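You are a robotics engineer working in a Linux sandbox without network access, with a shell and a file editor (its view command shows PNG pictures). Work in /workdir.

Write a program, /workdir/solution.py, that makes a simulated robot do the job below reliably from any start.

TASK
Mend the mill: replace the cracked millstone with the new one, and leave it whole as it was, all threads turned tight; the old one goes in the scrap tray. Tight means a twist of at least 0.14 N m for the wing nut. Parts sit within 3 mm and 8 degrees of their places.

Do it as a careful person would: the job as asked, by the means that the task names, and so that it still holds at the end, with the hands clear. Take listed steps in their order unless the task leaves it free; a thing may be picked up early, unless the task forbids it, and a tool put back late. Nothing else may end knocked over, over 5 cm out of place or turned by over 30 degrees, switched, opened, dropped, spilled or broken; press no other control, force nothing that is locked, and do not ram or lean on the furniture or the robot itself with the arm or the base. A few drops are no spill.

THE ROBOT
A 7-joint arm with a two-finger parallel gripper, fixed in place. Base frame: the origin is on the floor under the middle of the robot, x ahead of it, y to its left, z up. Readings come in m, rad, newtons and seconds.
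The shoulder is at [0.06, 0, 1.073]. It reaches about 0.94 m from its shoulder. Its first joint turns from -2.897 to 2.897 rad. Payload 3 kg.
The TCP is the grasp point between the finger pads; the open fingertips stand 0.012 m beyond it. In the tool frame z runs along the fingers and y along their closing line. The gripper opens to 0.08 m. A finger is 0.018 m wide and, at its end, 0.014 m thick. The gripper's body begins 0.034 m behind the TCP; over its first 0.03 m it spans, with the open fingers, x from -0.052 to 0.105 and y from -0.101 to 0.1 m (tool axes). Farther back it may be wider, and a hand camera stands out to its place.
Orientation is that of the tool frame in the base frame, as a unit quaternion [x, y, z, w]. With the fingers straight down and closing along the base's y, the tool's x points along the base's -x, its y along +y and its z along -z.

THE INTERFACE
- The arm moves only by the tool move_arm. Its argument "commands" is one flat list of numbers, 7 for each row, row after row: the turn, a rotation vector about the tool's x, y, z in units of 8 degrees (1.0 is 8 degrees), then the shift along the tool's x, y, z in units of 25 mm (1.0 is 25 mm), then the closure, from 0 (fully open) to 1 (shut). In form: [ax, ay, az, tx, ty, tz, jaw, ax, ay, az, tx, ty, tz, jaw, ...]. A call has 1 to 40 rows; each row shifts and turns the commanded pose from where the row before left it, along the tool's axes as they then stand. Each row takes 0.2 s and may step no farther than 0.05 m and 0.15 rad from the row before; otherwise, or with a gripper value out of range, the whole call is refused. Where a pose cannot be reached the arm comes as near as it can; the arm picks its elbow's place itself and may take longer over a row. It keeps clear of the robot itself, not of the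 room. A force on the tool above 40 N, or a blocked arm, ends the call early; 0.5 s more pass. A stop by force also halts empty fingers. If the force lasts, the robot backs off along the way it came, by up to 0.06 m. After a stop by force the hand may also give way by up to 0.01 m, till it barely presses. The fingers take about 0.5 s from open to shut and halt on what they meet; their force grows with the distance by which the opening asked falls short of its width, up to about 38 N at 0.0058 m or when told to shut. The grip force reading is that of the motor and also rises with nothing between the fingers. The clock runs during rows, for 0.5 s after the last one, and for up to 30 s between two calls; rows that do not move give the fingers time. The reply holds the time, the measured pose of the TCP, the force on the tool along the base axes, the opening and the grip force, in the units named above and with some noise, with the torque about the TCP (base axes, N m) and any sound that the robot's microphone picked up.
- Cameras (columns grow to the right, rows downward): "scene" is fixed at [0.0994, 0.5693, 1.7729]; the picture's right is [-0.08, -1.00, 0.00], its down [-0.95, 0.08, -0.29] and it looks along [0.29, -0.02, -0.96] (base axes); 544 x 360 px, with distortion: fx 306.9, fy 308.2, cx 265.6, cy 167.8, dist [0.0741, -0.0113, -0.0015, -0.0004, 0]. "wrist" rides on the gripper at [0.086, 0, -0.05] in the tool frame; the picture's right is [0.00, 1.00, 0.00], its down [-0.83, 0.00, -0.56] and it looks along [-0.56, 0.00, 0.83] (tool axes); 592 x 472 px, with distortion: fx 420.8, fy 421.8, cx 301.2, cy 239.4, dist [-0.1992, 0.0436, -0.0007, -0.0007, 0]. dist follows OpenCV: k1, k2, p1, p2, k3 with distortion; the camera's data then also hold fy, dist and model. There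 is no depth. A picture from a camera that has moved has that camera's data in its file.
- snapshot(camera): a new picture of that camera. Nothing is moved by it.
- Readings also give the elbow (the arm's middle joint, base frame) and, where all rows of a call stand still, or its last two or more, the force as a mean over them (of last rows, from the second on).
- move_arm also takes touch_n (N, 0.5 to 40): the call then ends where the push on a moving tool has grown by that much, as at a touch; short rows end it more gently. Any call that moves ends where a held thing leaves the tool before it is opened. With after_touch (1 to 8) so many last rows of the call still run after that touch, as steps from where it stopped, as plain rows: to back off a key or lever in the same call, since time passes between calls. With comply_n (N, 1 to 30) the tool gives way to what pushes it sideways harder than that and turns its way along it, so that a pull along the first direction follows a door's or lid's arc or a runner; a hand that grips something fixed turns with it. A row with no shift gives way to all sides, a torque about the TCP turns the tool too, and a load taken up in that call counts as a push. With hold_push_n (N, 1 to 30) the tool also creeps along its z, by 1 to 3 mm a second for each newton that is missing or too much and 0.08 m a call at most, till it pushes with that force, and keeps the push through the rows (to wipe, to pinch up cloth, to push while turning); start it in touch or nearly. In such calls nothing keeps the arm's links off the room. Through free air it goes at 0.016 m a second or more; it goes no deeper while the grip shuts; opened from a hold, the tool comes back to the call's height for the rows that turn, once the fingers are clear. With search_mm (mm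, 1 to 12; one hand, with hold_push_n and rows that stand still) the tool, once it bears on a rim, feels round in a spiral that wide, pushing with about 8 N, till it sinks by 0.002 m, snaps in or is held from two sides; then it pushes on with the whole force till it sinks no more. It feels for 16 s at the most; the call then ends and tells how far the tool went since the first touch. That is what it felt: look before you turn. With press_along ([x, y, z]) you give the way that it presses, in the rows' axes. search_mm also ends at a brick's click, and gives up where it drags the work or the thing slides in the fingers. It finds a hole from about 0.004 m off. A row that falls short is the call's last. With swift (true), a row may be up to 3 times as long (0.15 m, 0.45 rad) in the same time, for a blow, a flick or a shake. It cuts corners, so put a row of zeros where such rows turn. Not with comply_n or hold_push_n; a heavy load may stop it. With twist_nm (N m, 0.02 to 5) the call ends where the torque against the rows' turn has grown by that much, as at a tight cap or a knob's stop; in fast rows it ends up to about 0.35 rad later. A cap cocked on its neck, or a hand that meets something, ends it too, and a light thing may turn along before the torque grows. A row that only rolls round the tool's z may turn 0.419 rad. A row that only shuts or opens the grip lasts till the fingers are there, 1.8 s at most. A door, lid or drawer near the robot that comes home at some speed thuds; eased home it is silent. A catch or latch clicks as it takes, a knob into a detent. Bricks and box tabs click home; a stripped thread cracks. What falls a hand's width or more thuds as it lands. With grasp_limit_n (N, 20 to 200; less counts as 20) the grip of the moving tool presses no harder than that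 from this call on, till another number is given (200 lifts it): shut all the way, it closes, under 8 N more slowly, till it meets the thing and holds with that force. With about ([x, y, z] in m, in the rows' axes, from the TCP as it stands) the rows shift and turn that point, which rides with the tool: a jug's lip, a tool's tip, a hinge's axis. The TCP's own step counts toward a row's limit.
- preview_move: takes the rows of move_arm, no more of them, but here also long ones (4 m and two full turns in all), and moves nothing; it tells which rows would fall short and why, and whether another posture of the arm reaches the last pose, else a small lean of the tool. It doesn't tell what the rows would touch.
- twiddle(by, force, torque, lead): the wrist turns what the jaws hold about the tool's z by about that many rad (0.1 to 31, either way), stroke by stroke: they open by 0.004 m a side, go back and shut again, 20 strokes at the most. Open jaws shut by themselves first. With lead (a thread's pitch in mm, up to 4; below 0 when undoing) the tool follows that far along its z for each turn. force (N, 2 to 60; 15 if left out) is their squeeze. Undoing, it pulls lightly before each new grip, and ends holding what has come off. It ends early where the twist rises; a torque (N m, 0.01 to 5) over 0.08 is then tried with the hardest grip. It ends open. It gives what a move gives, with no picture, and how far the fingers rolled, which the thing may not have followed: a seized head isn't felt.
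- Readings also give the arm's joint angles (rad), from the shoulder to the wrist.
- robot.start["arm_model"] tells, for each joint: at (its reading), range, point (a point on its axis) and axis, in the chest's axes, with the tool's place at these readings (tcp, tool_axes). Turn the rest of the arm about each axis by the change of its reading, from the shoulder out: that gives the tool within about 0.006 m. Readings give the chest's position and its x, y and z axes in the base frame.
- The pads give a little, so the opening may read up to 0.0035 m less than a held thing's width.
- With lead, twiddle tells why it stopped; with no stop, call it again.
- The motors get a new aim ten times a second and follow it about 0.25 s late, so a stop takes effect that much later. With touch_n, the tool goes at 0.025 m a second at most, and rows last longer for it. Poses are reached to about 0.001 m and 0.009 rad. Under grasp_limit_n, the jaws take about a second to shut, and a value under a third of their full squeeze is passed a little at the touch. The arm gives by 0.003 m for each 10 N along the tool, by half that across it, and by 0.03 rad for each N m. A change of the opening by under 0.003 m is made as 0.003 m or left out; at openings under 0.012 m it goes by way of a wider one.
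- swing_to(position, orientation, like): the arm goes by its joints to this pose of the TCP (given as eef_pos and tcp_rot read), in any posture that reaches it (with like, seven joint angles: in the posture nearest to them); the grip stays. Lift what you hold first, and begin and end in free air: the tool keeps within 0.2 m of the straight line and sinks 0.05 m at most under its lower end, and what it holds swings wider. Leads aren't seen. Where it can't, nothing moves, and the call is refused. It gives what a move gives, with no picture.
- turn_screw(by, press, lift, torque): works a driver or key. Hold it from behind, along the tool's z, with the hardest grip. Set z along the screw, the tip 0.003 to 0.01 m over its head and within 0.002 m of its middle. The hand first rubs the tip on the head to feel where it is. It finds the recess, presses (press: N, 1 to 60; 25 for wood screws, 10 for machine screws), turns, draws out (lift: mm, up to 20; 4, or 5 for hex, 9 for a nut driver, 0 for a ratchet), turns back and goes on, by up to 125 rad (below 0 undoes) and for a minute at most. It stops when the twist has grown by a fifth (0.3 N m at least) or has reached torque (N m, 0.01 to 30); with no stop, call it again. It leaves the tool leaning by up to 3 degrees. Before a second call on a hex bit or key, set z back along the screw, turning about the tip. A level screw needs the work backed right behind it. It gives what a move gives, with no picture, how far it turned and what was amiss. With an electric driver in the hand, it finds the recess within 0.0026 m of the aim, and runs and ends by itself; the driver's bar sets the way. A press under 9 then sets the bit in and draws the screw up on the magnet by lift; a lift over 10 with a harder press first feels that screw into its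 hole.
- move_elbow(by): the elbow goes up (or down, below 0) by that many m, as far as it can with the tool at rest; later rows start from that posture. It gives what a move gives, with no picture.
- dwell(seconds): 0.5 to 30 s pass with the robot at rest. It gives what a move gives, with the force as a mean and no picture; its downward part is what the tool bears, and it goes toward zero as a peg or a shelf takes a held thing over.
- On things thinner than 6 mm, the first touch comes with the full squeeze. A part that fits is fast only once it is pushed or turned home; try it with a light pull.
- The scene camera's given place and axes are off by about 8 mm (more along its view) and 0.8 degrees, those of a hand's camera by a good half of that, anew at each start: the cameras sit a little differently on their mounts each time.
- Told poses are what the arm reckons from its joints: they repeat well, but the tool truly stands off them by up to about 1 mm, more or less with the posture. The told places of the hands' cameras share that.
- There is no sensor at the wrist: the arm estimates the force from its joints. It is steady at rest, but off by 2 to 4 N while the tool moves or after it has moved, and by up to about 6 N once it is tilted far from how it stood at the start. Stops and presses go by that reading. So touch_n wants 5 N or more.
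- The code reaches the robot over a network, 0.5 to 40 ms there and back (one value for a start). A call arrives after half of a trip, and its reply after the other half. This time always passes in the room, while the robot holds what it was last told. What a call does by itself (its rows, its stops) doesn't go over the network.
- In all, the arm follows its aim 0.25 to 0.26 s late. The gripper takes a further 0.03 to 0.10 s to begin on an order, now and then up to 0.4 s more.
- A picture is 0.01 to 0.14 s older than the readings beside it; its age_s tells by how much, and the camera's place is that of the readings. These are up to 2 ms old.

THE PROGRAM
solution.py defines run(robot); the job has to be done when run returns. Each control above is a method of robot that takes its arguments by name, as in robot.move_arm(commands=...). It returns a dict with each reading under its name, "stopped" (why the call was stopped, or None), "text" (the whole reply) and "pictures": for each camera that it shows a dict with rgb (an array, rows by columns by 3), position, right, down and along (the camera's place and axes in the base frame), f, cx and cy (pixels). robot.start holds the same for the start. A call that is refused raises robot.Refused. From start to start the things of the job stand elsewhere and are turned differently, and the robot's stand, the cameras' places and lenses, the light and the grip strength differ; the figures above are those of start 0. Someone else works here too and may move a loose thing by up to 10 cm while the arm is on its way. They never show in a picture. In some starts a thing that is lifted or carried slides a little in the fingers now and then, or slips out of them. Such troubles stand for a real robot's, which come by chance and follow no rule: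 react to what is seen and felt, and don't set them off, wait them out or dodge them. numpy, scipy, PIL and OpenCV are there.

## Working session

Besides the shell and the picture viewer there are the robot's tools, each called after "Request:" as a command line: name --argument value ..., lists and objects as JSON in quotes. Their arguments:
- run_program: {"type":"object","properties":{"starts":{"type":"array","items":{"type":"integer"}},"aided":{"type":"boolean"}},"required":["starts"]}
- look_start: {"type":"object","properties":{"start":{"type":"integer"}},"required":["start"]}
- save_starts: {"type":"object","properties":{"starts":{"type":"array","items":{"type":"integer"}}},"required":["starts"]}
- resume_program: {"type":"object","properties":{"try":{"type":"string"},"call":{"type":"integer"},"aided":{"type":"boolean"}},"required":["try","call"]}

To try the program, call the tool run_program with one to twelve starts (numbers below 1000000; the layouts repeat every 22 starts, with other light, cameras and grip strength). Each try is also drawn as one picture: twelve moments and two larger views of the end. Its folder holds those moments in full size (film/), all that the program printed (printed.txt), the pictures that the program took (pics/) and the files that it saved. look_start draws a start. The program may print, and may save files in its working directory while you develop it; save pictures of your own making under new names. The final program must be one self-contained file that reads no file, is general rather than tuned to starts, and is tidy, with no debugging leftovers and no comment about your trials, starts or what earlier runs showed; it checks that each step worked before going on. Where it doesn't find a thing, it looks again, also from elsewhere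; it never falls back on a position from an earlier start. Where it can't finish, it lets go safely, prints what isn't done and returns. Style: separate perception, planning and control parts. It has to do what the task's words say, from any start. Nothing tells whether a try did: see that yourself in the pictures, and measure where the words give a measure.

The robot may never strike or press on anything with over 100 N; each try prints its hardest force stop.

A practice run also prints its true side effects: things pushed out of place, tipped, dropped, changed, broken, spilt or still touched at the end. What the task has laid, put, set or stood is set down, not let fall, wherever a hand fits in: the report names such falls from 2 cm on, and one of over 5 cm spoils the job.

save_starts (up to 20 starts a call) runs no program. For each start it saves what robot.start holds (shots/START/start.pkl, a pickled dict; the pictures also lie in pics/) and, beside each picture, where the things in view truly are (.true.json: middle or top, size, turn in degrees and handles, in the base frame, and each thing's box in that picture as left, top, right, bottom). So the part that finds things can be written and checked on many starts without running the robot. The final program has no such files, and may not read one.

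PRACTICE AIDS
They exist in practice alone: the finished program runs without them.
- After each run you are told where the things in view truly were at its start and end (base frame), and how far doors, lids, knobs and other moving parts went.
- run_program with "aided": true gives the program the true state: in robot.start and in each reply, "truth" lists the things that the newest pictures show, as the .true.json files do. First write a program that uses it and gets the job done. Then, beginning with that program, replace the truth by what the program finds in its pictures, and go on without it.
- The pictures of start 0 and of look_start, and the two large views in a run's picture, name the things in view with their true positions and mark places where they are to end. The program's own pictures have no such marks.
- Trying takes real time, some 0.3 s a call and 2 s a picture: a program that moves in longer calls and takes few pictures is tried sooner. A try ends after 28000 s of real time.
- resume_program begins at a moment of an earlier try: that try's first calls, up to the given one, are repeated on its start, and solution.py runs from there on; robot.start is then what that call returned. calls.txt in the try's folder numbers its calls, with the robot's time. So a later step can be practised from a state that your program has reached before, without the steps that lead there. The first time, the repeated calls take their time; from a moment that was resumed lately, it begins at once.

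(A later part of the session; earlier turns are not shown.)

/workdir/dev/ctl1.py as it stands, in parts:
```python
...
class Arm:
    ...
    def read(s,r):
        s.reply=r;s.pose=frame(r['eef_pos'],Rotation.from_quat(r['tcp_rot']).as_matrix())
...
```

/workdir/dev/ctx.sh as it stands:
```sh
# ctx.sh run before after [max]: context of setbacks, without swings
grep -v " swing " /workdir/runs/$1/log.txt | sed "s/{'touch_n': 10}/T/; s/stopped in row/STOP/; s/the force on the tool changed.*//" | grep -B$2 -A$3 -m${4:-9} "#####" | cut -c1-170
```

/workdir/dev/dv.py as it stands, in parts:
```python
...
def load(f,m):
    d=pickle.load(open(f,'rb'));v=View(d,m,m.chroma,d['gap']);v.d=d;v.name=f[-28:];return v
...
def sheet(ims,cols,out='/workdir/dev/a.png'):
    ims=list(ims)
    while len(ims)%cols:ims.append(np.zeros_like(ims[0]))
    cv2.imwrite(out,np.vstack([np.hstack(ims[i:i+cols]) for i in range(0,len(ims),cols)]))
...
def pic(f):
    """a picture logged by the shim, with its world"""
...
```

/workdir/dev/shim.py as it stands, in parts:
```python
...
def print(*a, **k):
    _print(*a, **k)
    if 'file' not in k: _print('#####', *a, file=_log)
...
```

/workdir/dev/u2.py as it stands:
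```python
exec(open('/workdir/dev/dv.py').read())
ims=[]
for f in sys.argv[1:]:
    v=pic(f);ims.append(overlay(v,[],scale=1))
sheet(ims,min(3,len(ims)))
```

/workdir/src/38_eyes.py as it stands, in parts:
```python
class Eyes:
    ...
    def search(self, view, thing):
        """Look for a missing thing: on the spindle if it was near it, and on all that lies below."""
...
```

View /workdir/runs/030_start8/film.png

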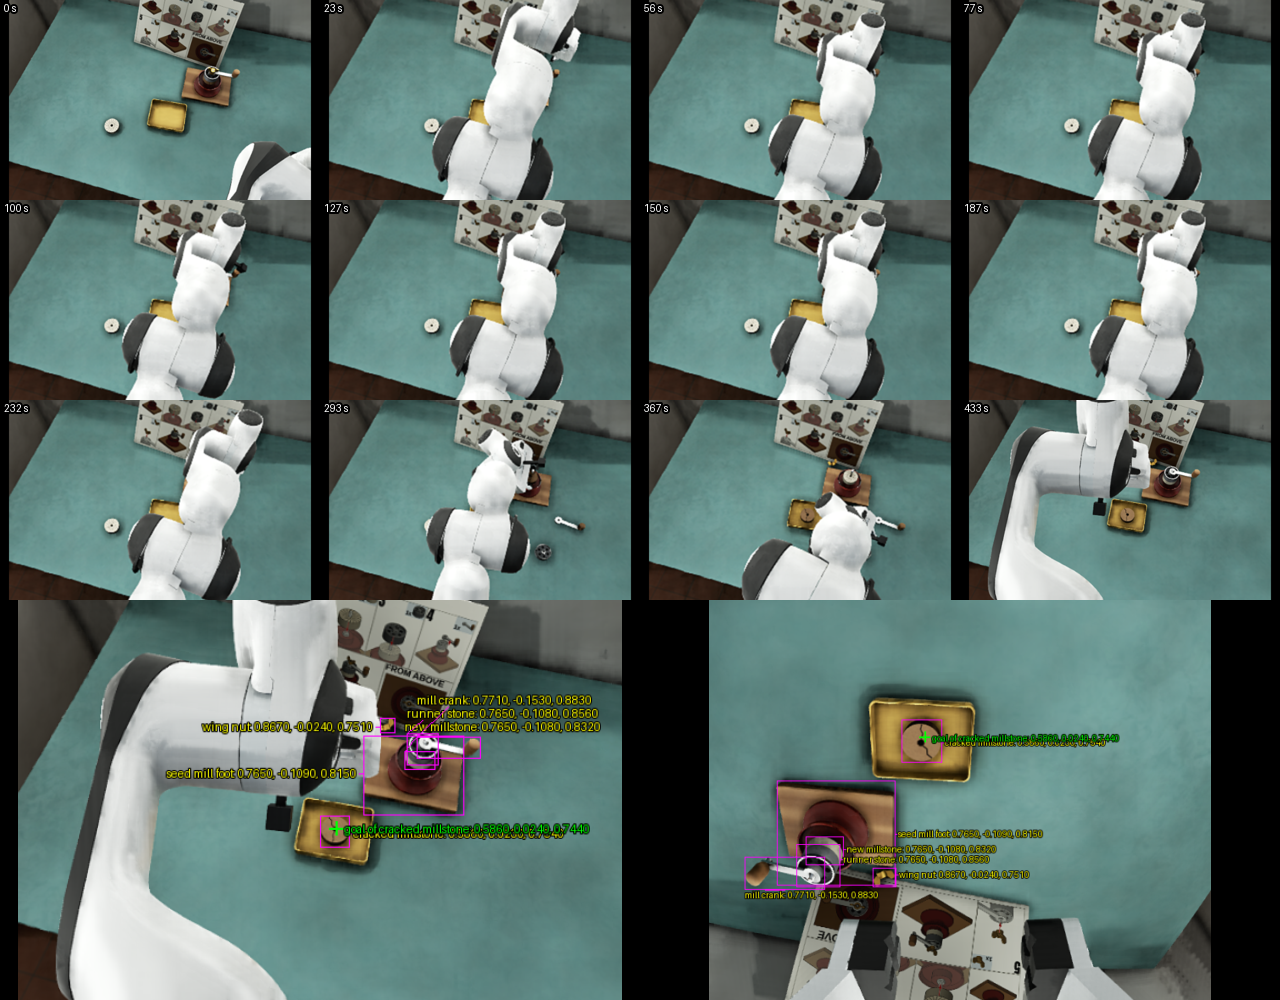

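```bash
cd /workdir && grep -v " swing " runs/030_start14/log.txt | sed "s/{'touch_n': 10}/T/; s/stopped in row/STOP/; s/the force on the tool changed.*//" | sed -n '/===== fit the crank/,/===== screw/p' | cut -c1-175 | grep -v "move_1 " | head -150
```

```text
===== fit the crank
c281 t407.3 move_4 p[523.7 572.3 989.7] g80.0 F[0, 0, 0] Mz-0.08 q3 0.01 q7 -1.13  
c285 t415.1 move_7 p[225.8 637.4 834.8] g80.0 F[2, 1, 0] Mz0.10 q3 0.02 q7 1.58  
c287 pic 035
      SEE crank q0.83 [180.9 649.3 739.9] yaw[-14.7] tilt[0.4] ERR [-0.1 -0.3 0.1] yaw [0.3] truetilt 0  
c289 t421.7 move_20T p[226.7 638.0 755.1] g35.7 F[1, 1, 0] Mz0.10 q3 0.02 q7 1.59  
c290 pic 036
      SEE crank q0.85 [180.8 649.2 739.6] yaw[-14.8] tilt[0.2] ERR [-0.0 -0.5 -0.5] yaw [0.2] truetilt 0  
c291 t422.9 move_1T p[226.6 637.8 754.1] g35.7 F[0, 1, 0] Mz0.10 q3 0.02 q7 1.59  
c293 t425.5 move_11 p[226.4 638.2 816.0] g0.0 F[0, 0, 0] Mz0.04 q3 0.02 q7 1.58 STOP 4: the held thing left the tool; the commanded pose is now the measured one 
##### fit the crank: the crank slipped out of the fingers
c295 t428.6 move_8 p[226.2 637.9 990.1] g36.0 F[0, 2, -1] Mz-0.15 q3 0.04 q7 1.58  
c300 pic 037
      SEE crank q0.86 [175.0 650.7 740.5] yaw[-14.8] tilt[0.2] ERR [-0.0 0.1 0.7] yaw [0.2] truetilt 0  
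c305 t445.7 move_7 p[219.6 639.2 835.9] g36.0 F[0, 1, 2] Mz0.01 q3 -0.01 q7 1.58  
c307 pic 038
      SEE crank q0.06 [178.8 658.4 740.6] yaw[14.5] tilt[0.3] ERR [2.9 -38.2 11.8] yaw [2.5] truetilt 91  REJECTED
##### fit the crank: the crank is not where it was
c308 t448.9 move_7 p[219.3 638.5 989.5] g36.0 F[1, 2, 0] Mz-0.06 q3 0.00 q7 1.59  
c313 pic 039
      SEE crank q0.72 [172.7 723.9 754.0] yaw[10.8] tilt[94.1] ERR [1.9 1.1 0.3] yaw [-1.2] truetilt 91  
c315 t461.3 move_6 p[203.4 719.9 865.2] g36.0 F[0, 1, 1] Mz-0.01 q3 0.02 q7 -1.34  
c316 pic 040
      SEE crank q0.75 [169.3 722.5 754.7] yaw[10.6] tilt[93.5] ERR [-1.5 -0.4 2.5] yaw [-1.4] truetilt 91  
c317 t467.7 move_6 p[202.4 719.8 990.1] g36.0 F[1, 0, -1] Mz-0.07 q3 0.03 q7 -1.45  
c320 t473.0 move_7 p[259.0 706.2 837.1] g36.0 F[0, 1, -1] Mz-0.01 q3 -0.14 q7 -1.42  
c322 t478.7 move_20T p[258.8 706.3 756.2] g40.0 F[0, 1, 0] Mz0.14 q3 -0.04 q7 -1.57  
c323 t479.4 move_1T p[258.8 706.4 756.5] g40.0 F[0, 1, 0] Mz0.14 q3 -0.04 q7 -1.57  
c325 t483.6 move_11 p[258.3 706.2 989.0] g22.9 F[0, 0, -2] Mz0.02 q3 -0.33 q7 -1.11  
c328 t488.6 move_6 p[372.0 381.8 854.4] g22.9 F[1, -1, 0] Mz-0.29 q3 0.04 q7 -0.27  
c329 pic 041
      SEE crank q0.92 [287.4 393.1 820.5] yaw[-8.6] tilt[5.9] ERR [-0.7 0.4 -1.0] yaw [0.4] truetilt 6 slip [-1.4 -0.3 0.1] [-4.3 2.6 2.3] 
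c331 t494.6 move_21T p[372.5 382.2 774.5] g22.9 F[0, -2, 5] Mz-0.23 q3 0.04 q7 -0.24  
c333 t497.2 move_4 p[372.0 383.0 854.2] g39.7 F[2, -2, -1] Mz-0.34 q3 0.05 q7 -0.27  
c334 pic 042
      SEE crank q0.90 [288.4 395.8 739.9] yaw[-6.7] tilt[0.1] ERR [-0.4 -0.1 -0.1] yaw [0.3] truetilt 0  
c335 t499.6 move_7 p[371.9 383.0 990.2] g39.7 F[2, 0, -1] Mz-0.37 q3 0.07 q7 -0.35  
c338 t505.5 move_7 p[335.5 390.2 835.1] g39.7 F[1, 1, -1] Mz0.10 q3 0.34 q7 1.23  
c340 pic 043
      SEE crank q0.86 [288.6 395.8 739.9] yaw[-6.5] tilt[0.2] ERR [-0.3 0.1 0.0] yaw [0.5] truetilt 0  
c342 t512.5 move_20T p[336.0 390.5 754.3] g35.7 F[1, 1, 1] Mz0.01 q3 0.19 q7 1.34  
c343 pic 044
      SEE crank q0.82 [288.7 395.9 739.5] yaw[-6.8] tilt[0.1] ERR [-0.1 -0.0 -0.5] yaw [0.2] truetilt 0  
c344 t513.7 move_1T p[336.1 390.5 754.6] g35.7 F[1, 1, 1] Mz0.01 q3 0.19 q7 1.34  
c346 t517.5 move_11 p[336.0 390.2 990.5] g13.3 F[0, 1, -1] Mz-0.15 q3 0.40 q7 1.03  
c348 t521.4 move_3 p[538.8 525.8 930.1] g13.3 F[0, 2, 0] Mz0.13 q3 -0.75 q7 1.85  
c349 pic 045
      SEE crank q0.89 [527.0 572.2 916.4] yaw[-75.6] tilt[3.7] ERR [-0.4 -0.4 -0.3] yaw [0.4] truetilt 4 slip [0.9 -0.1 -0.8] [-0.0 3.7 -0.2] 
      SEE mill q0.98 [527.0 571.5 739.9] yaw[-76.2] tilt[0.0] ERR [0.0 -0.5 -0.1] yaw [-0.2] truetilt 0  
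c350 t523.9 move_5T p[538.9 525.9 911.4] g13.3 F[0, 2, 0] Mz0.04 q3 -0.75 q7 1.89  
c351 t524.6 move_1T p[538.7 526.0 910.9] g13.3 F[1, 2, -1] Mz0.03 q3 -0.75 q7 1.89  
c352 t526.7 move_8T p[539.0 526.7 883.5] g13.3 F[-1, -1, 5] Mz-0.05 q3 -0.72 q7 1.88  
c353 pic 046
      SEE crank q0.82 [527.3 572.9 869.7] yaw[-75.7] tilt[3.6] ERR [0.2 -0.6 -0.8] yaw [0.3] truetilt 3 slip [1.4 -0.1 -3.5] [0.8 6.8 -0.2] 
c354 t528.4 move_3T p[538.1 526.5 889.4] g13.3 F[1, 0, -3] Mz-0.21 q3 -0.75 q7 1.92  
c355 t529.1 move_1T p[541.2 527.4 889.2] g13.3 F[2, 1, -2] Mz-0.16 q3 -0.77 q7 1.86  
c356 t529.8 move_1T p[541.0 527.1 889.8] g13.3 F[1, 0, -2] Mz-0.17 q3 -0.77 q7 1.86  
c357 t530.9 move_3T p[541.2 527.1 883.4] g13.3 F[1, 1, 5] Mz-0.02 q3 -0.76 q7 1.85  
c358 pic 047
      SEE crank q0.78 [527.4 572.6 869.7] yaw[-72.7] tilt[3.2] ERR [0.2 -0.2 -0.6] yaw [0.3] truetilt 3 slip [1.8 -0.2 -6.1] [1.2 9.5 -0.4] 
c359 t532.5 move_3T p[540.6 527.6 890.0] g13.3 F[0, 0, -2] Mz-0.07 q3 -0.78 q7 1.89  
c360 t533.4 move_2T p[535.9 526.7 888.9] g13.3 F[1, 1, -1] Mz-0.01 q3 -0.79 q7 1.99  
c361 t534.2 move_1T p[536.0 526.5 889.0] g13.3 F[1, 1, -1] Mz-0.01 q3 -0.79 q7 1.99  
c362 t535.3 move_3T p[536.4 526.6 883.7] g13.3 F[-1, -2, 7] Mz0.12 q3 -0.78 q7 1.98  
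c363 pic 048
      SEE crank q0.73 [527.1 572.6 870.0] yaw[-80.0] tilt[2.8] ERR [-1.6 -0.4 -0.0] yaw [-1.0] truetilt 3 slip [1.5 -0.6 -8.3] [1.0 11.8 1.0] 
##### fit the crank: the crank did not go down the spindle
c364 t538.0 move_9T p[536.2 526.5 914.1] g13.3 F[2, 0, 0] Mz-0.12 q3 -0.81 q7 2.01  
c365 t539.8 move_4 p[536.1 527.4 990.9] g13.3 F[2, 0, -4] Mz-0.12 q3 -0.83 q7 2.02  
c372 t552.7 move_7 p[276.0 626.8 836.9] g13.3 F[1, 2, -1] Mz0.03 q3 0.03 q7 -3.02  
c373 pic 049
      SEE crank q0.82 [296.0 668.4 821.4] yaw[-116.4] tilt[1.1] ERR [-1.2 -0.1 -1.0] yaw [-0.4] truetilt 1 slip [1.4 -0.5 -8.7] [1.0 12.3 -0.0] 
c375 t558.9 move_21T p[275.5 626.6 755.6] g13.3 F[0, 0, 0] Mz0.06 q3 0.02 q7 -3.03  
c377 t561.1 move_4 p[276.1 626.4 835.7] g36.3 F[1, 0, -1] Mz0.01 q3 0.01 q7 -3.03  
c378 pic 050
      SEE crank q0.88 [295.6 668.2 739.7] yaw[-116.4] tilt[0.1] ERR [-0.8 -0.0 -0.3] yaw [-0.4] truetilt 0  
c379 t563.9 move_7 p[276.6 626.3 990.9] g36.3 F[1, 1, -2] Mz0.01 q3 0.02 q7 -3.03  
c381 t566.9 move_7 p[274.9 626.4 834.3] g36.3 F[0, 2, 0] Mz0.02 q3 0.02 q7 -3.00  
c383 pic 051
      SEE crank q0.87 [295.8 668.1 739.8] yaw[-116.3] tilt[0.2] ERR [-0.6 -0.0 -0.1] yaw [-0.3] truetilt 0  
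c385 t573.3 move_20T p[274.7 625.8 754.6] g36.3 F[0, 1, 1] Mz0.14 q3 0.02 q7 -3.00  
c386 pic 052
      SEE crank q0.84 [295.8 668.2 739.3] yaw[-116.2] tilt[0.1] ERR [-0.5 0.0 -0.6] yaw [-0.2] truetilt 0  
c387 t574.6 move_1T p[274.9 625.6 753.7] g36.3 F[0, 1, 0] Mz0.16 q3 0.02 q7 -3.00  
c389 t578.3 move_11 p[274.2 624.6 989.4] g13.0 F[1, 1, -2] Mz0.00 q3 0.02 q7 -3.01  
c395 t589.5 move_3 p[539.5 525.4 929.8] g13.0 F[-1, 0, -1] Mz0.09 q3 -0.76 q7 1.84  
c396 pic 053
      SEE crank q0.89 [527.3 571.1 915.8] yaw[-75.4] tilt[1.2] ERR [0.3 -1.0 -0.3] yaw [0.6] truetilt 1 slip [0.3 -0.5 -0.6] [1.2 0.2 -0.3] 
      SEE mill q0.97 [527.1 571.3 739.9] yaw[-76.2] tilt[0.0] ERR [0.1 -0.7 -0.1] yaw [-0.2] truetilt 0  
c397 t592.2 move_6T p[539.0 525.7 907.6] g13.0 F[1, 1, 0] Mz0.00 q3 -0.75 q7 1.84  
c398 t592.9 move_1T p[539.5 525.4 908.1] g13.0 F[1, 1, 0] Mz-0.01 q3 -0.75 q7 1.84  
c399 t595.0 move_8T p[539.4 525.7 879.4] g13.0 F[0, -1, 3] Mz0.12 q3 -0.72 q7 1.83  
c400 pic 054
      SEE crank q0.76 [527.2 572.0 868.9] yaw[-75.8] tilt[4.4] ERR [-0.6 -0.6 -1.2] yaw [0.2] truetilt 4 slip [0.8 -0.8 -3.8] [2.8 3.9 -0.1] 
c401 t596.6 move_3T p[538.8 525.2 885.5] g13.0 F[0, 0, -1] Mz-0.03 q3 -0.76 q7 1.88  
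c402 t597.3 move_1T p[541.5 526.4 886.3] g13.0 F[0, 0, -2] Mz-0.01 q3 -0.75 q7 1.83  
c403 t598.0 move_1T p[541.3 526.3 886.2] g13.0 F[0, 0, -2] Mz0.00 q3 -0.75 q7 1.83  
c404 t599.1 move_3T p[541.8 526.4 880.6] g13.0 F[-1, -1, 4] Mz0.18 q3 -0.73 q7 1.82  
c405 pic 055
      SEE crank q0.77 [527.6 571.9 869.0] yaw[-72.5] tilt[2.6] ERR [-0.7 0.3 -0.9] yaw [0.5] truetilt 2 slip [1.3 -0.7 -5.6] [2.5 5.8 -0.4] 
c406 t600.8 move_3T p[541.0 526.3 886.1] g13.3 F[2, 2, -2] Mz-0.03 q3 -0.76 q7 1.86  
c407 t601.7 move_2T p[536.3 525.1 886.1] g13.3 F[1, 2, -2] Mz-0.02 q3 -0.77 q7 1.96  
c408 t602.4 move_1T p[536.3 525.2 886.0] g13.3 F[1, 2, -2] Mz-0.02 q3 -0.77 q7 1.96  
c409 t603.5 move_3T p[536.7 525.8 879.9] g13.3 F[1, 1, 6] Mz0.00 q3 -0.76 q7 1.95  
c410 pic 056
      SEE crank q0.78 [527.1 572.0 869.0] yaw[-79.0] tilt[3.4] ERR [-0.1 -0.8 -1.2] yaw [0.0] truetilt 3 slip [0.9 -1.1 -7.9] [4.2 8.1 -0.2] 
##### fit the crank: the crank did not go down the spindle
c411 t606.5 move_10T p[536.5 524.6 910.6] g13.3 F[2, 2, -4] Mz-0.23 q3 -0.83 q7 1.98  
c412 t608.2 move_4 p[537.3 523.8 989.3] g13.3 F[1, 1, -2] Mz-0.08 q3 -0.87 q7 2.00  
c419 t621.2 move_7 p[275.1 627.2 835.1] g13.3 F[0, 2, -2] Mz-0.03 q3 0.02 q7 -3.02  
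c420 pic 057
      SEE crank q0.84 [295.3 669.0 820.6] yaw[-116.6] tilt[3.6] ERR [-0.7 -0.0 -0.2] yaw [0.4] truetilt 4 slip [1.1 -0.5 -6.8] [3.1 6.5 -0.1] 
c422 t627.4 move_21T p[275.6 628.1 754.5] g13.3 F[0, 1, 2] Mz0.05 q3 0.01 q7 -3.02  
c424 t629.6 move_4 p[275.9 628.3 832.2] g36.3 F[1, 1, -1] Mz0.03 q3 0.04 q7 -3.01  
c425 pic 058
      SEE crank q0.88 [296.7 669.5 739.8] yaw[-116.4] tilt[0.1] ERR [-0.7 -0.7 -0.2] yaw [-0.4] truetilt 0  
c426 t632.3 move_8 p[276.5 628.9 989.4] g36.3 F[1, 1, -1] Mz-0.08 q3 0.01 q7 -3.02  
c428 t635.2 move_7 p[276.9 626.8 835.0] g36.3 F[0, 2, 1] Mz0.11 q3 0.02 q7 -3.00  
c430 pic 059
      SEE crank q0.88 [296.4 669.3 739.8] yaw[-116.4] tilt[0.2] ERR [-1.0 -0.9 -0.1] yaw [-0.4] truetilt 0  
c432 t641.6 move_20T p[276.1 627.0 755.4] g36.3 F[0, 2, 0] Mz-0.02 q3 0.01 q7 -3.00  
c433 pic 060
      SEE crank q0.83 [296.6 669.5 739.5] yaw[-116.4] tilt[0.1] ERR [-0.8 -0.7 -0.4] yaw [-0.4] truetilt 0  
c434 t642.9 move_1T p[275.9 627.0 754.5] g36.3 F[0, 2, 0] Mz0.00 q3 0.01 q7 -3.00  
c436 t646.6 move_11 p[276.6 626.5 990.7] g13.3 F[0, 0, -2] Mz0.12 q3 0.02 q7 -3.01  
c442 t657.8 move_3 p[538.6 525.7 929.9] g13.3 F[2, 1, -1] Mz-0.03 q3 -0.76 q7 1.85  
c443 pic 061
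      SEE crank q0.91 [526.6 571.8 914.7] yaw[-75.6] tilt[0.1] ERR [-0.1 -0.4 -0.4] yaw [0.4] truetilt 0 slip [0.7 -0.3 0.6] [-0.0 0.3 -0.2] 
      SEE mill q0.94 [527.1 572.1 740.0] yaw[-76.2] tilt[0.0] ERR [0.1 0.1 0.0] yaw [-0.2] truetilt 0  
c444 t660.4 move_6T p[539.1 526.8 909.1] g13.3 F[0, 2, -1] Mz-0.02 q3 -0.74 q7 1.84  
c445 t661.1 move_1T p[539.1 526.8 909.3] g13.3 F[0, 2, -2] Mz-0.02 q3 -0.74 q7 1.84  
c446 t663.2 move_8T p[539.9 526.2 881.3] g13.3 F[-2, -2, 6] Mz0.10 q3 -0.71 q7 1.83  
c447 pic 062
      SEE crank q0.83 [527.8 572.7 869.9] yaw[-75.7] tilt[4.4] ERR [-0.6 -0.2 -1.3] yaw [0.3] truetilt 4 slip [1.0 -0.7 -3.0] [-0.0 4.3 -0.5] 
c448 t664.8 move_3T p[539.5 525.9 887.6] g13.3 F[1, 3, -2] Mz-0.17 q3 -0.74 q7 1.89  
c449 t665.5 move_1T p[541.5 527.2 887.7] g13.3 F[2, 1, 0] Mz-0.12 q3 -0.73 q7 1.84  
c450 t666.2 move_1T p[541.4 527.3 887.9] g13.3 F[2, 2, 0] Mz-0.12 q3 -0.73 q7 1.84  
c451 t667.3 move_3T p[541.3 527.0 880.4] g13.3 F[-2, 0, 4] Mz0.04 q3 -0.72 q7 1.84  
c452 pic 063
      SEE crank q0.78 [527.3 572.2 869.3] yaw[-73.0] tilt[4.1] ERR [-0.8 0.2 -0.6] yaw [0.0] truetilt 4 slip [1.0 -0.4 -6.7] [0.6 7.9 -0.4] 
c453 t668.9 move_3T p[541.1 527.3 886.7] g13.3 F[0, 1, -3] Mz-0.12 q3 -0.75 q7 1.89  
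c454 t669.8 move_2T p[536.9 526.3 887.8] g13.3 F[2, 0, -2] Mz-0.07 q3 -0.76 q7 1.98  
c455 t670.5 move_1T p[536.9 526.3 887.8] g13.3 F[2, 0, -2] Mz-0.07 q3 -0.76 q7 1.98  
c456 t671.9 move_3T p[537.2 526.6 881.9] g13.3 F[0, 1, 0] Mz-0.05 q3 -0.78 q7 1.97 STOP 3: 
c457 pic 064
      SEE crank q0.70 [527.8 572.6 870.0] yaw[-78.8] tilt[2.7] ERR [-0.2 -0.2 -1.0] yaw [0.2] truetilt 2 slip [1.2 -0.8 -9.4] [-0.0 10.8 -0.3] 
##### fit the crank: the crank did not go down the spindle
c458 t674.7 move_9T p[535.9 526.7 911.7] g13.3 F[0, 0, -2] Mz-0.16 q3 -0.81 q7 2.00  
c459 t676.6 move_4 p[535.1 526.0 990.1] g13.3 F[0, 1, -1] Mz-0.09 q3 -0.83 q7 2.02  
c466 t689.5 move_7 p[275.3 627.5 834.2] g13.3 F[1, 0, -1] Mz-0.08 q3 0.04 q7 -3.01  
```

```bash
cd /workdir && grep -v " swing " runs/030_start14/log.txt | sed "s/{'touch_n': 10}/T/; s/stopped in row/STOP/; s/the force on the tool changed.*//" | awk '/^c27[0-9] /,/^c281 /' | cut -c1-175 | head -20;  grep -v " swing " runs/030_start14/log.txt | sed "s/{'touch_n': 10}/T/; s/stopped in row/STOP/; s/the force on the tool changed.*//" | awk '/^c47[5-9] /,/===== screw/' | cut -c1-175 | head -50; python - <<'E'
import pickle
for n in (34,46,47,48,54,56,62,64,69,70,71,72):
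    d=pickle.load(open('/workdir/runs/030_start14/%03d.pkl'%n,'rb'))
    print(n,[(x['name'][:6],x.get('centre'),x['yaw'],x.get('tilt')) for x in d['truth'] if x['name'] in('runner stone','seed mill foot','mill crank')])
E
```

```text
c272 t395.9 move_3 p[526.6 571.4 930.2] g57.0 F[1, 0, -1] Mz-0.08 q3 0.00 q7 -1.06  
c273 pic 032
      SEE runner q0.68 [526.8 571.1 913.7] yaw[-76.2] tilt[0.6] ERR [-0.3 -0.1 -0.3] yaw [-0.2] truetilt 0 slip [-0.0 0.1 0.7] [0.3 0.3 0.5] 
      SEE mill q0.91 [526.8 571.8 739.9] yaw[-76.2] tilt[0.0] ERR [-0.2 -0.2 -0.1] yaw [-0.2] truetilt 0  
c274 t398.1 move_5T p[525.0 572.4 910.0] g57.0 F[1, -1, -1] Mz-0.06 q3 0.00 q7 -1.05  
c275 t398.8 move_1T p[525.7 571.8 910.5] g57.0 F[1, -1, -2] Mz-0.11 q3 0.01 q7 -1.05  
c276 t402.1 move_14T p[526.0 572.8 858.3] g57.0 F[4, 0, 4] Mz-0.06 q3 0.00 q7 -1.01  
c277 pic 033
      SEE runner q0.67 [526.3 572.1 841.9] yaw[-76.1] tilt[0.9] ERR [-0.8 0.3 -0.1] yaw [-0.1] truetilt 0 slip [0.3 0.0 0.9] [0.5 1.4 0.5] 
c278 t404.2 move_1 p[525.9 572.8 858.3] g80.0 F[1, 0, 2] Mz-0.05 q3 0.00 q7 -1.01  
c279 t405.5 move_3 p[525.0 572.3 929.9] g80.0 F[1, 0, -1] Mz-0.24 q3 0.01 q7 -1.06  
c280 pic 034
      SEE runner q0.79 [526.1 572.2 842.0] yaw[-75.9] tilt[0.1] ERR [-0.9 0.2 0.0] yaw [0.1] truetilt 0  
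===== fit the crank
c281 t407.3 move_4 p[523.7 572.3 989.7] g80.0 F[0, 0, 0] Mz-0.08 q3 0.01 q7 -1.13  
c475 t703.5 move_7 p[275.8 627.6 834.7] g36.3 F[1, 1, 0] Mz0.05 q3 -0.00 q7 -3.02  
c476 t704.2 move_1 p[275.5 627.5 834.6] g36.3 F[1, 1, 0] Mz0.04 q3 -0.00 q7 -3.02  
c477 pic 067
      SEE crank q0.87 [296.4 670.2 740.1] yaw[-116.3] tilt[0.2] ERR [-0.9 0.1 0.2] yaw [-0.3] truetilt 0  
c478 t705.5 move_1 p[275.5 627.5 834.7] g36.3 F[1, 1, 0] Mz0.04 q3 -0.00 q7 -3.02  
c479 t710.0 move_20T p[275.6 627.5 754.8] g36.3 F[0, -1, 0] Mz0.00 q3 0.02 q7 -3.00  
c480 pic 068
      SEE crank q0.87 [296.3 670.1 739.5] yaw[-116.2] tilt[0.1] ERR [-1.0 -0.1 -0.4] yaw [-0.2] truetilt 0  
c481 t711.4 move_1T p[275.5 627.7 754.2] g36.3 F[0, 0, 1] Mz0.01 q3 0.02 q7 -3.00  
c482 t712.3 move_1 p[275.5 627.8 754.2] g13.3 F[0, 0, 1] Mz0.01 q3 0.02 q7 -3.00  
c483 t715.1 move_11 p[276.1 626.5 990.6] g13.3 F[1, 1, -2] Mz0.02 q3 0.03 q7 -3.01  
c489 t726.4 move_3 p[539.0 526.2 929.9] g13.3 F[0, 2, 0] Mz0.14 q3 -0.75 q7 1.86  
c490 pic 069
      SEE crank q0.90 [527.2 572.3 915.3] yaw[-76.0] tilt[0.2] ERR [-0.7 -0.0 -0.8] yaw [0.0] truetilt 0 slip [0.6 -0.3 -0.0] [-0.0 0.3 -0.1] 
      SEE mill q0.98 [527.0 571.6 740.0] yaw[-76.2] tilt[0.0] ERR [-0.0 -0.4 -0.0] yaw [-0.2] truetilt 0  
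c491 t729.1 move_6T p[538.5 525.8 909.5] g13.3 F[0, 2, 0] Mz0.05 q3 -0.73 q7 1.85  
c492 t729.8 move_1T p[538.5 525.9 909.3] g13.3 F[0, 2, 0] Mz0.05 q3 -0.73 q7 1.85  
c493 t731.9 move_8T p[538.6 525.9 877.3] g13.3 F[0, 2, -1] Mz0.07 q3 -0.73 q7 1.83  
c494 pic 070
      SEE crank q0.93 [526.5 572.1 863.7] yaw[-76.0] tilt[0.7] ERR [-0.3 -0.4 -0.8] yaw [-0.0] truetilt 1 slip [0.8 -0.5 -1.2] [0.2 1.0 -0.0] 
c495 t733.4 move_2T p[544.1 527.2 878.5] g13.3 F[0, 0, -2] Mz-0.03 q3 -0.71 q7 1.74  
c496 t734.3 move_1 p[544.1 527.2 878.5] g36.3 F[0, 0, -1] Mz-0.03 q3 -0.71 q7 1.74  
c497 t735.4 move_3 p[544.7 526.7 929.5] g36.3 F[0, 2, -1] Mz-0.02 q3 -0.74 q7 1.76  
c498 pic 071
      SEE crank q0.81 [526.1 573.1 867.9] yaw[-72.6] tilt[12.9] ERR [-0.9 -0.5 -1.0] yaw [-0.6] truetilt 12  
===== screw the wing nut tight
34 [('seed m', [0.527, 0.572, 0.815], -76.0, 0), ('runner', [0.527, 0.572, 0.856], -76.0, 0), ('mill c', [0.221, 0.639, 0.764], -15.0, 0)]
46 [('seed m', [0.527, 0.572, 0.815], -76.0, 0), ('runner', [0.527, 0.572, 0.856], -76.0, 0), ('mill c', [0.538, 0.532, 0.892], -76.0, 3)]
47 [('seed m', [0.527, 0.572, 0.815], -76.0, 0), ('runner', [0.527, 0.572, 0.856], -76.0, 0), ('mill c', [0.54, 0.532, 0.892], -73.0, 3)]
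48 [('seed m', [0.527, 0.572, 0.815], -76.0, 0), ('runner', [0.527, 0.572, 0.856], -76.0, 0), ('mill c', [0.536, 0.531, 0.892], -79.0, 3)]
54 [('seed m', [0.527, 0.572, 0.815], -76.0, 0), ('runner', [0.527, 0.572, 0.856], -76.0, 0), ('mill c', [0.539, 0.531, 0.891], -76.0, 4)]
56 [('seed m', [0.527, 0.572, 0.815], -76.0, 0), ('runner', [0.527, 0.572, 0.856], -76.0, 0), ('mill c', [0.536, 0.531, 0.892], -79.0, 3)]
62 [('seed m', [0.527, 0.572, 0.815], -76.0, 0), ('runner', [0.527, 0.572, 0.856], -76.0, 0), ('mill c', [0.539, 0.531, 0.892], -76.0, 4)]
64 [('seed m', [0.527, 0.572, 0.815], -76.0, 0), ('runner', [0.527, 0.573, 0.856], -76.0, 0), ('mill c', [0.536, 0.531, 0.893], -79.0, 2)]
69 [('seed m', [0.527, 0.572, 0.815], -76.0, 0), ('runner', [0.527, 0.573, 0.856], -76.0, 0), ('mill c', [0.538, 0.532, 0.94], -76.0, 0)]
70 [('seed m', [0.527, 0.572, 0.815], -76.0, 0), ('runner', [0.527, 0.573, 0.856], -76.0, 0), ('mill c', [0.537, 0.532, 0.888], -76.0, 1)]
71 [('seed m', [0.527, 0.572, 0.815], -76.0, 0), ('runner', [0.527, 0.573, 0.856], -74.0, 0), ('mill c', [0.541, 0.53, 0.883], -72.0, 12)]
72 [('seed m', [0.527, 0.572, 0.815], -76.0, 0), ('runner', [0.527, 0.573, 0.856], -74.0, 0), ('mill c', [0.541, 0.53, 0.883], -72.0, 12)]
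```

```bash
cd /workdir && cat > dev/u3.py <<'E'
exec(open('/workdir/dev/dv.py').read())
# u3.py x0 y0 size pkls...: crops
x0,y0,n=map(int,sys.argv[1:4]);ims=[]
for f in sys.argv[4:]:
    v=pic(f);im=(255*(v.d['rgb'][y0:y0+n,x0:x0+n,::-1]/255.)**0.8).astype(np.uint8);im=cv2.resize(im,(480,480),interpolation=cv2.INTER_CUBIC);cv2.putText(im,f[-22:],(3,14),0,0.45,(0,255,255),1);ims.append(im)
sheet(ims,min(3,len(ims)))
E
OMP_NUM_THREADS=1 python dev/u2.py runs/030_start14/034.pkl runs/030_start14/045.pkl runs/030_start14/046.pkl
```

```text
(no output)
```

View /workdir/dev/a.png

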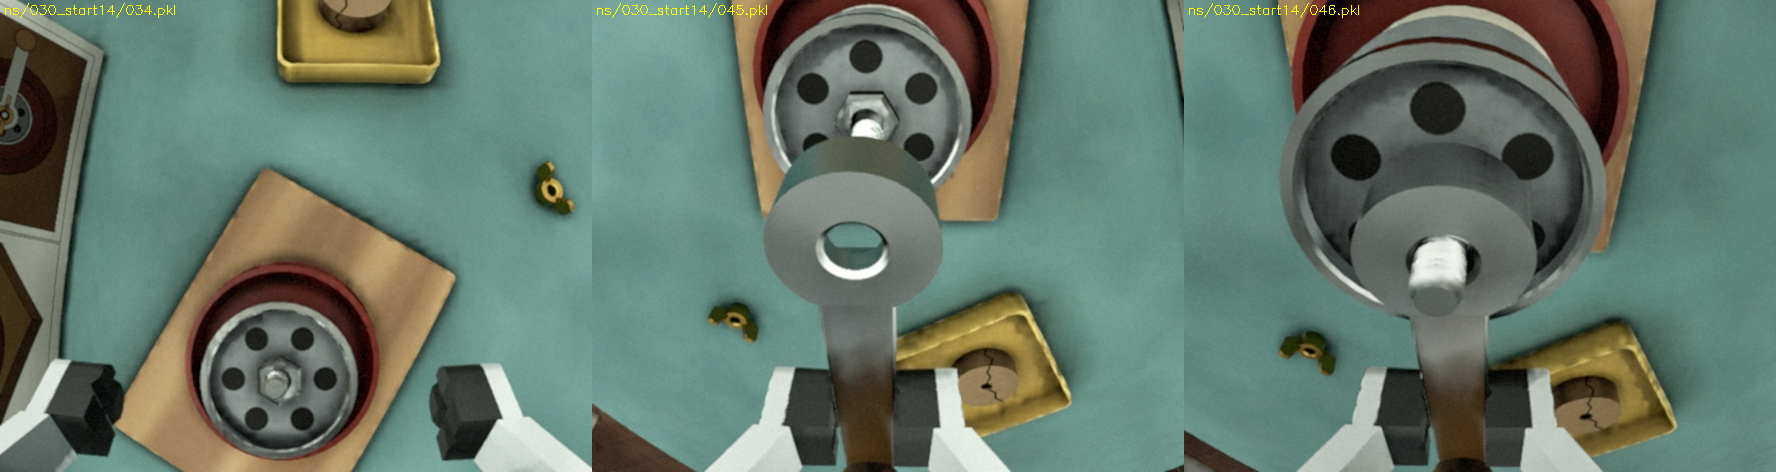

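```bash
cd /workdir && cat > dev/th.py <<'E'
import re,sys,glob,numpy as np
for f in sorted(sum([glob.glob('/workdir/runs/%s*/log.txt'%a) for a in sys.argv[1:]],[])):
    t=open(f).read();o=f[14:-8]
    for sec in t.split('===== ')[1:]:
        if not sec.startswith(('fit','screw')):continue
        o+=' | '+sec[4:14].split('\n')[0].replace('the ','')+':';mill=None
        for l in sec.split('\n'):
            m=re.search(r'SEE (.*?) q\S+ \[(\S+) (\S+) (\S+)\]',l)
            if m and m[1]=='mill':mill=np.array(m.groups()[1:],float);o+=' /'
            elif m and 'slip' in l and mill is not None:
                d=np.array(m.groups()[1:],float)-mill
                if np.hypot(*d[:2])<6:o+=' %.0f'%d[2]+('?' if 'REJ' in l else '')
            if '#####' in l:o+=' X'
    print(o)
E
python dev/th.py 027 029 030; bash dev/ctx.sh 030_start4 7 4 2;  bash dev/ctx.sh 030_start15 9 3 4
```

```text
027_start1 | new st: / 87 82 | runner: / 102 | crank: / 125 | w wing: / 143 X X
027_start2 | new st: X / 87 88 82 | runner: / 102 | crank: / 108 X X X X X X
027_start3 | new st: / 87 87 82 | runner: X / 114 103 | crank: / 124 | w wing: / 144 X X
027_start4
027_start5 | new st: / 87 87 86 87 87 82 | runner: / 148 102 | crank: / 123 | w wing: / 149 148 149 148 148 148 148 148 148 X 174 / 148 148 143 X X X X
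027_start6
029_start2 | new st: X / 128 88 82 | runner: / 102 | crank: / 129 130 130 124 | w wing: / 144
029_start4 | new st: X X X X X X
029_start5 | new st: / 87 87 86 88 88 86 88 88 82 | runner: / 103 | crank: / 130 130 124 | w wing: / 149 148 144
029_start6 | new st: / X X 162 / 87 87 82 | runner: / 102 | crank: / 130 130 124 | w wing: / 144
030_start10 | new st: / 88 88 82 | runner: / 102 | crank: / 124 | w wing: / 144
030_start14 | new st: / 82 | runner: / 102 | crank: X X / 130 130 130 X 176 / 129 129 129 X 175 / 130 129 130 X 175 / 124 | w wing: / 144
030_start15 | new st: X / 128 128 128 128 127 128 128 128 127 128 128 128 X 162 / 140 143 142 143 82 | runner: / 101 | crank: / 129 129 125 | w wing: / 148 147 143
030_start4 | new st: / 88 82 | runner: / 103 | crank: / 124 X X 176 / 124 | w wing: / 144
030_start7 | new st: / 87 88 82 | runner: / 102 | crank: / 124 | w wing: / 148 143
030_start8 | new st: / 87 88 82 | runner: / 103 | crank: / 124 | w wing: X X X X X X
c308 t457.4 move_1T p[495.2 675.3 909.5] g13.3 F[1, 0, 1] Mz0.13 q3 -0.01 q7 1.45  
c309 t459.6 move_8T p[495.4 675.2 878.1] g13.3 F[0, 0, 1] Mz0.25 q3 -0.01 q7 1.45  
c310 pic 038
      SEE crank q0.93 [453.7 695.9 863.3] yaw[-26.3] tilt[0.2] ERR [0.9 -0.4 -0.5] yaw [-0.3] truetilt 0 slip [-0.4 0.4 0.1] [-0.1 0.1 0.3] 
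c311 t461.0 move_2T p[497.5 678.8 879.1] g13.3 F[2, 4, -1] Mz-0.01 q3 -0.01 q7 1.36  
c312 t462.4 move_1 p[497.5 678.8 878.9] g36.5 F[0, 1, 0] Mz0.21 q3 -0.00 q7 1.36  
c313 t463.5 move_3 p[496.5 677.3 922.1] g36.5 F[0, -1, 2] Mz0.20 q3 0.00 q7 1.36  
##### fit the crank: the hand did not get where it should: None
c314 t465.2 move_5 p[471.2 638.1 988.4] g36.5 F[2, 0, -1] Mz0.16 q3 -0.00 q7 1.36  
c317 t468.3 move_4 p[498.4 678.7 930.9] g36.5 F[0, 0, 0] Mz0.18 q3 -0.04 q7 1.46  
c318 t469.0 move_1 p[497.8 679.1 930.2] g36.5 F[0, 0, 0] Mz0.18 q3 -0.04 q7 1.46  
c319 pic 039
      SEE crank q0.84 [453.0 696.2 866.5] yaw[-21.9] tilt[11.2] ERR [0.2 -0.3 -1.0] yaw [0.1] truetilt 11  
c320 t471.3 move_2 p[498.0 677.4 930.2] g36.5 F[1, 0, 0] Mz0.07 q3 -0.01 q7 1.41  
c321 t475.5 move_15T p[497.1 675.9 871.4] g36.5 F[1, 1, 1] Mz0.15 q3 -0.01 q7 1.39  
c322 pic 040
      SEE crank q0.83 [453.3 696.3 866.2] yaw[-21.9] tilt[12.0] ERR [0.8 -0.2 -1.9] yaw [0.1] truetilt 11  
c323 t478.4 move_1T p[496.4 675.2 871.2] g36.5 F[0, 0, 0] Mz0.18 q3 -0.01 q7 1.39  
##### fit the crank: something keeps the fingers off the crank
c324 t481.0 move_6 p[469.4 636.5 989.2] g36.5 F[-1, 0, 1] Mz0.07 q3 -0.03 q7 1.39  
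c327 t485.9 move_4 p[499.4 678.3 929.6] g36.5 F[0, 1, 0] Mz0.05 q3 -0.33 q7 1.40  
c328 t486.6 move_1 p[499.3 678.4 929.9] g36.5 F[0, 1, 0] Mz0.05 q3 -0.33 q7 1.40  
c329 pic 041
c165 t231.5 move_3 p[653.9 522.5 930.1] g60.5 F[2, 1, 0] Mz0.13 q3 -0.02 q7 1.26  
c166 t232.4 move_1 p[654.1 522.7 930.2] g36.3 F[1, -1, 1] Mz0.12 q3 -0.02 q7 1.26  
c167 pic 012
      SEE crank q0.83 [612.3 546.9 867.5] yaw[-29.8] tilt[13.2] ERR [0.3 -1.4 -1.6] yaw [0.2] truetilt 12  
c168 t234.0 move_2 p[654.3 522.2 929.8] g36.3 F[2, -2, -1] Mz0.11 q3 0.06 q7 1.22  
c169 t236.5 move_15T p[652.4 521.1 894.7] g36.3 F[2, 1, 1] Mz0.17 q3 0.16 q7 1.21  
c170 pic 013
      SEE crank q0.71 [612.6 547.0 867.3] yaw[-29.6] tilt[11.8] ERR [0.4 -1.1 -0.6] yaw [0.4] truetilt 12  
c171 t238.1 move_1T p[652.9 521.0 895.5] g36.3 F[0, -1, 0] Mz0.13 q3 0.17 q7 1.21  
##### take off the crank: something keeps the fingers off the crank
c172 t240.0 move_6 p[624.6 501.7 1013.0] g36.3 F[2, 0, 2] Mz0.14 q3 0.17 q7 1.24  
##### take off the crank: the hand did not get where it should: None
c174 t242.4 move_3 p[655.0 523.4 930.3] g36.3 F[0, 0, -1] Mz0.11 q3 0.01 q7 1.25  
c175 t243.1 move_1 p[655.0 523.3 930.1] g36.3 F[1, -1, 0] Mz0.12 q3 0.01 q7 1.25  
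c176 pic 014
--
      SEE new stone q0.99 [415.0 668.7 741.1] yaw[2.1] tilt[0.2] ERR [0.0 -0.3 1.1] yaw [0.1] truetilt 0  
c250 t364.2 move_1 p[415.0 668.6 837.5] g79.8 F[1, 0, 0] Mz0.10 q3 -0.04 q7 -1.19  
c251 t368.7 move_20T p[415.0 668.3 758.3] g79.8 F[0, 1, 1] Mz0.07 q3 -0.06 q7 -1.11  
c252 pic 028
      SEE new stone q0.99 [414.7 669.2 739.3] yaw[2.2] tilt[0.3] ERR [-0.3 0.2 -0.7] yaw [0.2] truetilt 0  
c253 t370.0 move_1T p[414.0 668.5 756.6] g79.8 F[1, 0, 1] Mz0.19 q3 -0.06 q7 -1.10  
c254 t371.4 move_1 p[414.3 669.4 756.3] g59.2 F[1, 1, 1] Mz0.13 q3 -0.06 q7 -1.10  
c255 t374.4 move_11 p[414.3 668.6 991.5] g5.3 F[0, -1, 1] Mz0.05 q3 0.04 q7 -1.39 STOP 11: the held thing left the tool; the commanded pose is now the measured one thud
c256 t375.5 move_1 p[414.2 668.5 991.4] g80.0 F[1, 0, 0] Mz0.04 q3 0.04 q7 -1.39  
##### fit the new stone: the new stone slipped out of the fingers
c258 pic 029
      SEE new stone q0.96 [420.6 687.7 742.0] yaw[1.7] tilt[0.4] ERR [1.7 -0.3 2.0] yaw [0.7] truetilt 0  
c260 t381.0 move_7 p[420.8 688.3 838.4] g80.0 F[1, -2, 1] Mz0.21 q3 -0.03 q7 -1.23  
--
c315 t435.3 move_1T p[614.3 547.3 885.3] g57.5 F[-4, -2, -2] Mz0.45 q3 0.04 q7 1.28  
c316 t436.5 move_13T p[614.3 547.0 885.2] g57.5 F[-5, -4, 3] Mz0.41 q3 0.04 q7 1.28 STOP 3: 
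c317 pic 043
      SEE new stone q0.98 [614.4 546.7 868.1] yaw[108.9] tilt[0.3] ERR [0.4 -0.3 0.1] yaw [-0.1] truetilt 0 slip [-1.0 -0.1 0.6] [0.2 0.3 0.1] 
c318 t437.8 move_1T p[614.3 547.1 885.3] g57.5 F[-7, -1, -1] Mz0.40 q3 0.04 q7 1.29  
c319 t438.5 move_1T p[614.4 547.1 885.3] g57.5 F[-7, -1, -1] Mz0.41 q3 0.04 q7 1.29  
c320 t439.6 move_13T p[614.3 547.2 885.2] g57.5 F[-1, -2, 3] Mz0.38 q3 0.04 q7 1.28 STOP 3: 
c321 pic 044
      SEE new stone q0.98 [614.5 546.8 868.2] yaw[108.8] tilt[0.3] ERR [0.4 -0.2 -0.8] yaw [0.8] truetilt 0 slip [-0.9 -0.1 0.5] [0.2 0.3 0.1] 
##### fit the new stone: the new stone did not go down the spindle
c322 t442.5 move_9T p[615.0 547.0 914.2] g57.5 F[1, -2, 0] Mz0.31 q3 0.04 q7 1.32  
c323 t444.2 move_4 p[601.1 533.3 989.4] g57.5 F[1, 0, -1] Mz0.24 q3 0.03 q7 1.38  
c325 t449.0 move_7 p[678.6 245.5 837.9] g57.5 F[0, -1, -2] Mz0.33 q3 0.07 q7 0.96  
```

```bash
cd /workdir && cat > dev/lg.sh <<'E'
# lg.sh run from to : log between call numbers
awk -v a=$2 -v b=$3 '/^c[0-9]+ /{n=substr($1,2)+0} n>=a&&n<=b' /workdir/runs/$1/log.txt | grep -v " swing " | sed "s/{'touch_n': 10}/T/; s/stopped in row/STOP/; s/the force on the tool changed by//; s/; the commanded.*//; s/ q3 .* q7 [-0-9.]*//" | cut -c1-${4:-165}
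E
bash dev/lg.sh 030_start15 268 290; echo; bash dev/lg.sh 030_start15 340 362
```

```text
c268 t393.1 move_11 p[412.6 673.3 991.2] g57.5 F[1, 0, -1] Mz0.09  
c272 t400.4 move_3 p[614.7 547.2 919.9] g57.5 F[1, 0, 2] Mz0.46  
c273 pic 032
      SEE new stone q0.98 [614.8 547.0 902.7] yaw[109.1] tilt[0.3] ERR [-0.2 -0.0 -0.3] yaw [0.1] truetilt 0 slip [-1.0 -0.1 0.7] [0.2 0.2 0.1] 
      SEE mill q0.84 [614.3 547.2 740.1] yaw[-31.2] tilt[0.0] ERR [1.3 0.2 0.1] yaw [-0.2] truetilt 0  
c274 t402.2 move_3T p[615.2 546.9 910.7] g57.5 F[3, 0, 0] Mz0.56  
c275 t402.9 move_1T p[614.9 547.0 911.5] g57.5 F[3, 0, 0] Mz0.54  
c276 t405.2 move_19T p[614.0 547.9 885.2] g57.5 F[-3, -2, 2] Mz0.40 STOP 9:  as much as was asked
c277 pic 033
      SEE new stone q0.98 [614.2 547.4 868.2] yaw[109.1] tilt[0.2] ERR [0.2 -0.6 0.2] yaw [0.1] truetilt 0 slip [-1.1 -0.0 0.4] [0.2 0.1 0.1] 
c278 t406.4 move_1T p[614.1 547.2 887.1] g57.5 F[-5, 2, -1] Mz0.30  
c279 t407.1 move_1T p[614.1 547.2 887.1] g57.5 F[-6, 2, -1] Mz0.28  
c280 t408.2 move_13T p[614.3 547.0 885.5] g57.5 F[-3, 0, 2] Mz0.27 STOP 3:  as much as was asked
c281 pic 034
      SEE new stone q0.98 [614.4 546.7 868.4] yaw[108.6] tilt[0.4] ERR [0.4 -0.3 -0.6] yaw [0.6] truetilt 0 slip [-0.9 -0.1 0.7] [0.1 0.3 0.2] 
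c282 t409.5 move_1T p[614.4 547.0 885.8] g57.5 F[-6, 0, -2] Mz0.32  
c283 t410.2 move_1T p[614.4 547.0 885.8] g57.5 F[-6, 0, -3] Mz0.32  
c284 t411.4 move_13T p[614.4 547.1 885.4] g57.5 F[-7, -3, 2] Mz0.27 STOP 3:  as much as was asked
c285 pic 035
      SEE new stone q0.98 [614.5 546.7 868.1] yaw[108.7] tilt[0.4] ERR [0.5 -0.3 0.1] yaw [0.7] truetilt 0 slip [-1.2 -0.1 0.7] [0.2 0.4 0.0] 
c286 t412.6 move_1T p[614.4 547.1 885.5] g57.5 F[-6, 0, -1] Mz0.36  
c287 t413.3 move_1T p[614.4 547.1 885.5] g57.5 F[-6, 0, -1] Mz0.35  
c288 t414.4 move_13T p[614.3 547.3 885.3] g57.5 F[1, -3, 1] Mz0.44 STOP 3:  as much as was asked
c289 pic 036
      SEE new stone q0.98 [614.2 547.0 868.1] yaw[108.9] tilt[0.4] ERR [0.2 -0.0 0.1] yaw [-0.1] truetilt 0 slip [-1.0 -0.3 0.7] [0.2 0.3 0.1] 
c290 t415.7 move_1T p[614.4 547.5 887.3] g57.5 F[-3, -1, 0] Mz0.25  

c340 t470.1 move_1T p[679.6 246.8 757.1] g79.6 F[0, -2, 1] Mz0.38  
c341 t471.5 move_1 p[679.7 246.7 757.1] g57.5 F[0, -1, 0] Mz0.40  
c342 t474.4 move_11 p[679.7 246.4 990.4] g57.5 F[0, -1, 0] Mz0.32  
c344 t477.6 move_3 p[613.7 548.2 920.2] g57.1 F[-1, -2, 0] Mz0.22  
c345 pic 049
      SEE new stone q0.98 [613.9 548.0 902.3] yaw[104.6] tilt[0.2] ERR [-0.1 -0.1 -0.7] yaw [0.6] truetilt 0 slip [-1.5 0.2 1.2] [-3.1 0.3 2.8] 
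      SEE mill q0.85 [615.1 546.3 740.2] yaw[-31.2] tilt[0.0] ERR [2.1 -0.7 0.2] yaw [-0.2] truetilt 0  
c346 t480.2 move_3T p[614.4 548.3 912.0] g57.1 F[-2, -2, -1] Mz0.11  
c347 t480.9 move_1T p[614.3 548.6 911.8] g57.1 F[-3, -2, 0] Mz0.10  
c348 t482.7 move_19T p[613.8 548.5 898.1] g57.1 F[-2, -1, 1] Mz0.24 STOP 6:  as much as was asked
c349 pic 050
      SEE new stone q0.98 [614.0 548.0 880.6] yaw[108.7] tilt[0.2] ERR [-0.0 -0.0 -0.4] yaw [0.7] truetilt 0 slip [-1.5 0.0 0.7] [-3.1 0.1 2.8] 
c350 t484.2 move_2T p[615.7 546.0 901.4] g57.1 F[-2, -1, -1] Mz-0.04  
c351 t484.9 move_1T p[615.8 545.9 901.4] g57.1 F[-2, -1, -1] Mz0.01  
c352 t486.0 move_16T p[616.3 545.9 900.6] g57.1 F[0, -1, 1] Mz0.21 STOP 3:  as much as was asked
c353 pic 051
      SEE new stone q0.98 [616.3 545.4 883.1] yaw[109.2] tilt[0.4] ERR [0.3 -0.5 0.1] yaw [0.2] truetilt 1 slip [-1.3 -0.1 0.8] [-3.3 -0.0 2.7] 
c354 t487.4 move_1T p[615.7 546.1 902.7] g57.1 F[0, -1, -1] Mz0.18  
c355 t488.1 move_1T p[615.4 546.1 903.4] g57.1 F[0, -1, -1] Mz0.15  
c356 t489.4 move_17T p[614.9 547.1 899.4] g57.1 F[-3, -2, 4] Mz0.24 STOP 4:  as much as was asked
c357 pic 052
      SEE new stone q0.98 [615.2 546.7 881.8] yaw[108.7] tilt[0.2] ERR [0.2 -0.4 -0.2] yaw [0.7] truetilt 0 slip [-1.5 0.2 0.8] [-3.4 0.0 2.7] 
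c358 t490.6 move_1T p[616.9 545.5 900.6] g57.1 F[1, -1, -2] Mz0.28  
c359 t491.3 move_1T p[616.6 545.9 900.9] g57.1 F[0, -1, -2] Mz0.27  
c360 t492.5 move_16T p[616.9 545.8 900.5] g57.1 F[0, 0, 1] Mz0.30 STOP 3:  as much as was asked
c361 pic 053
      SEE new stone q0.98 [617.0 545.5 883.0] yaw[108.6] tilt[0.2] ERR [0.0 -0.5 -0.0] yaw [0.6] truetilt 0 slip [-1.3 0.0 0.8] [-3.3 0.1 3.0] 
c362 t493.7 move_1T p[615.8 546.5 902.9] g57.1 F[1, 1, -1] Mz0.39  
```

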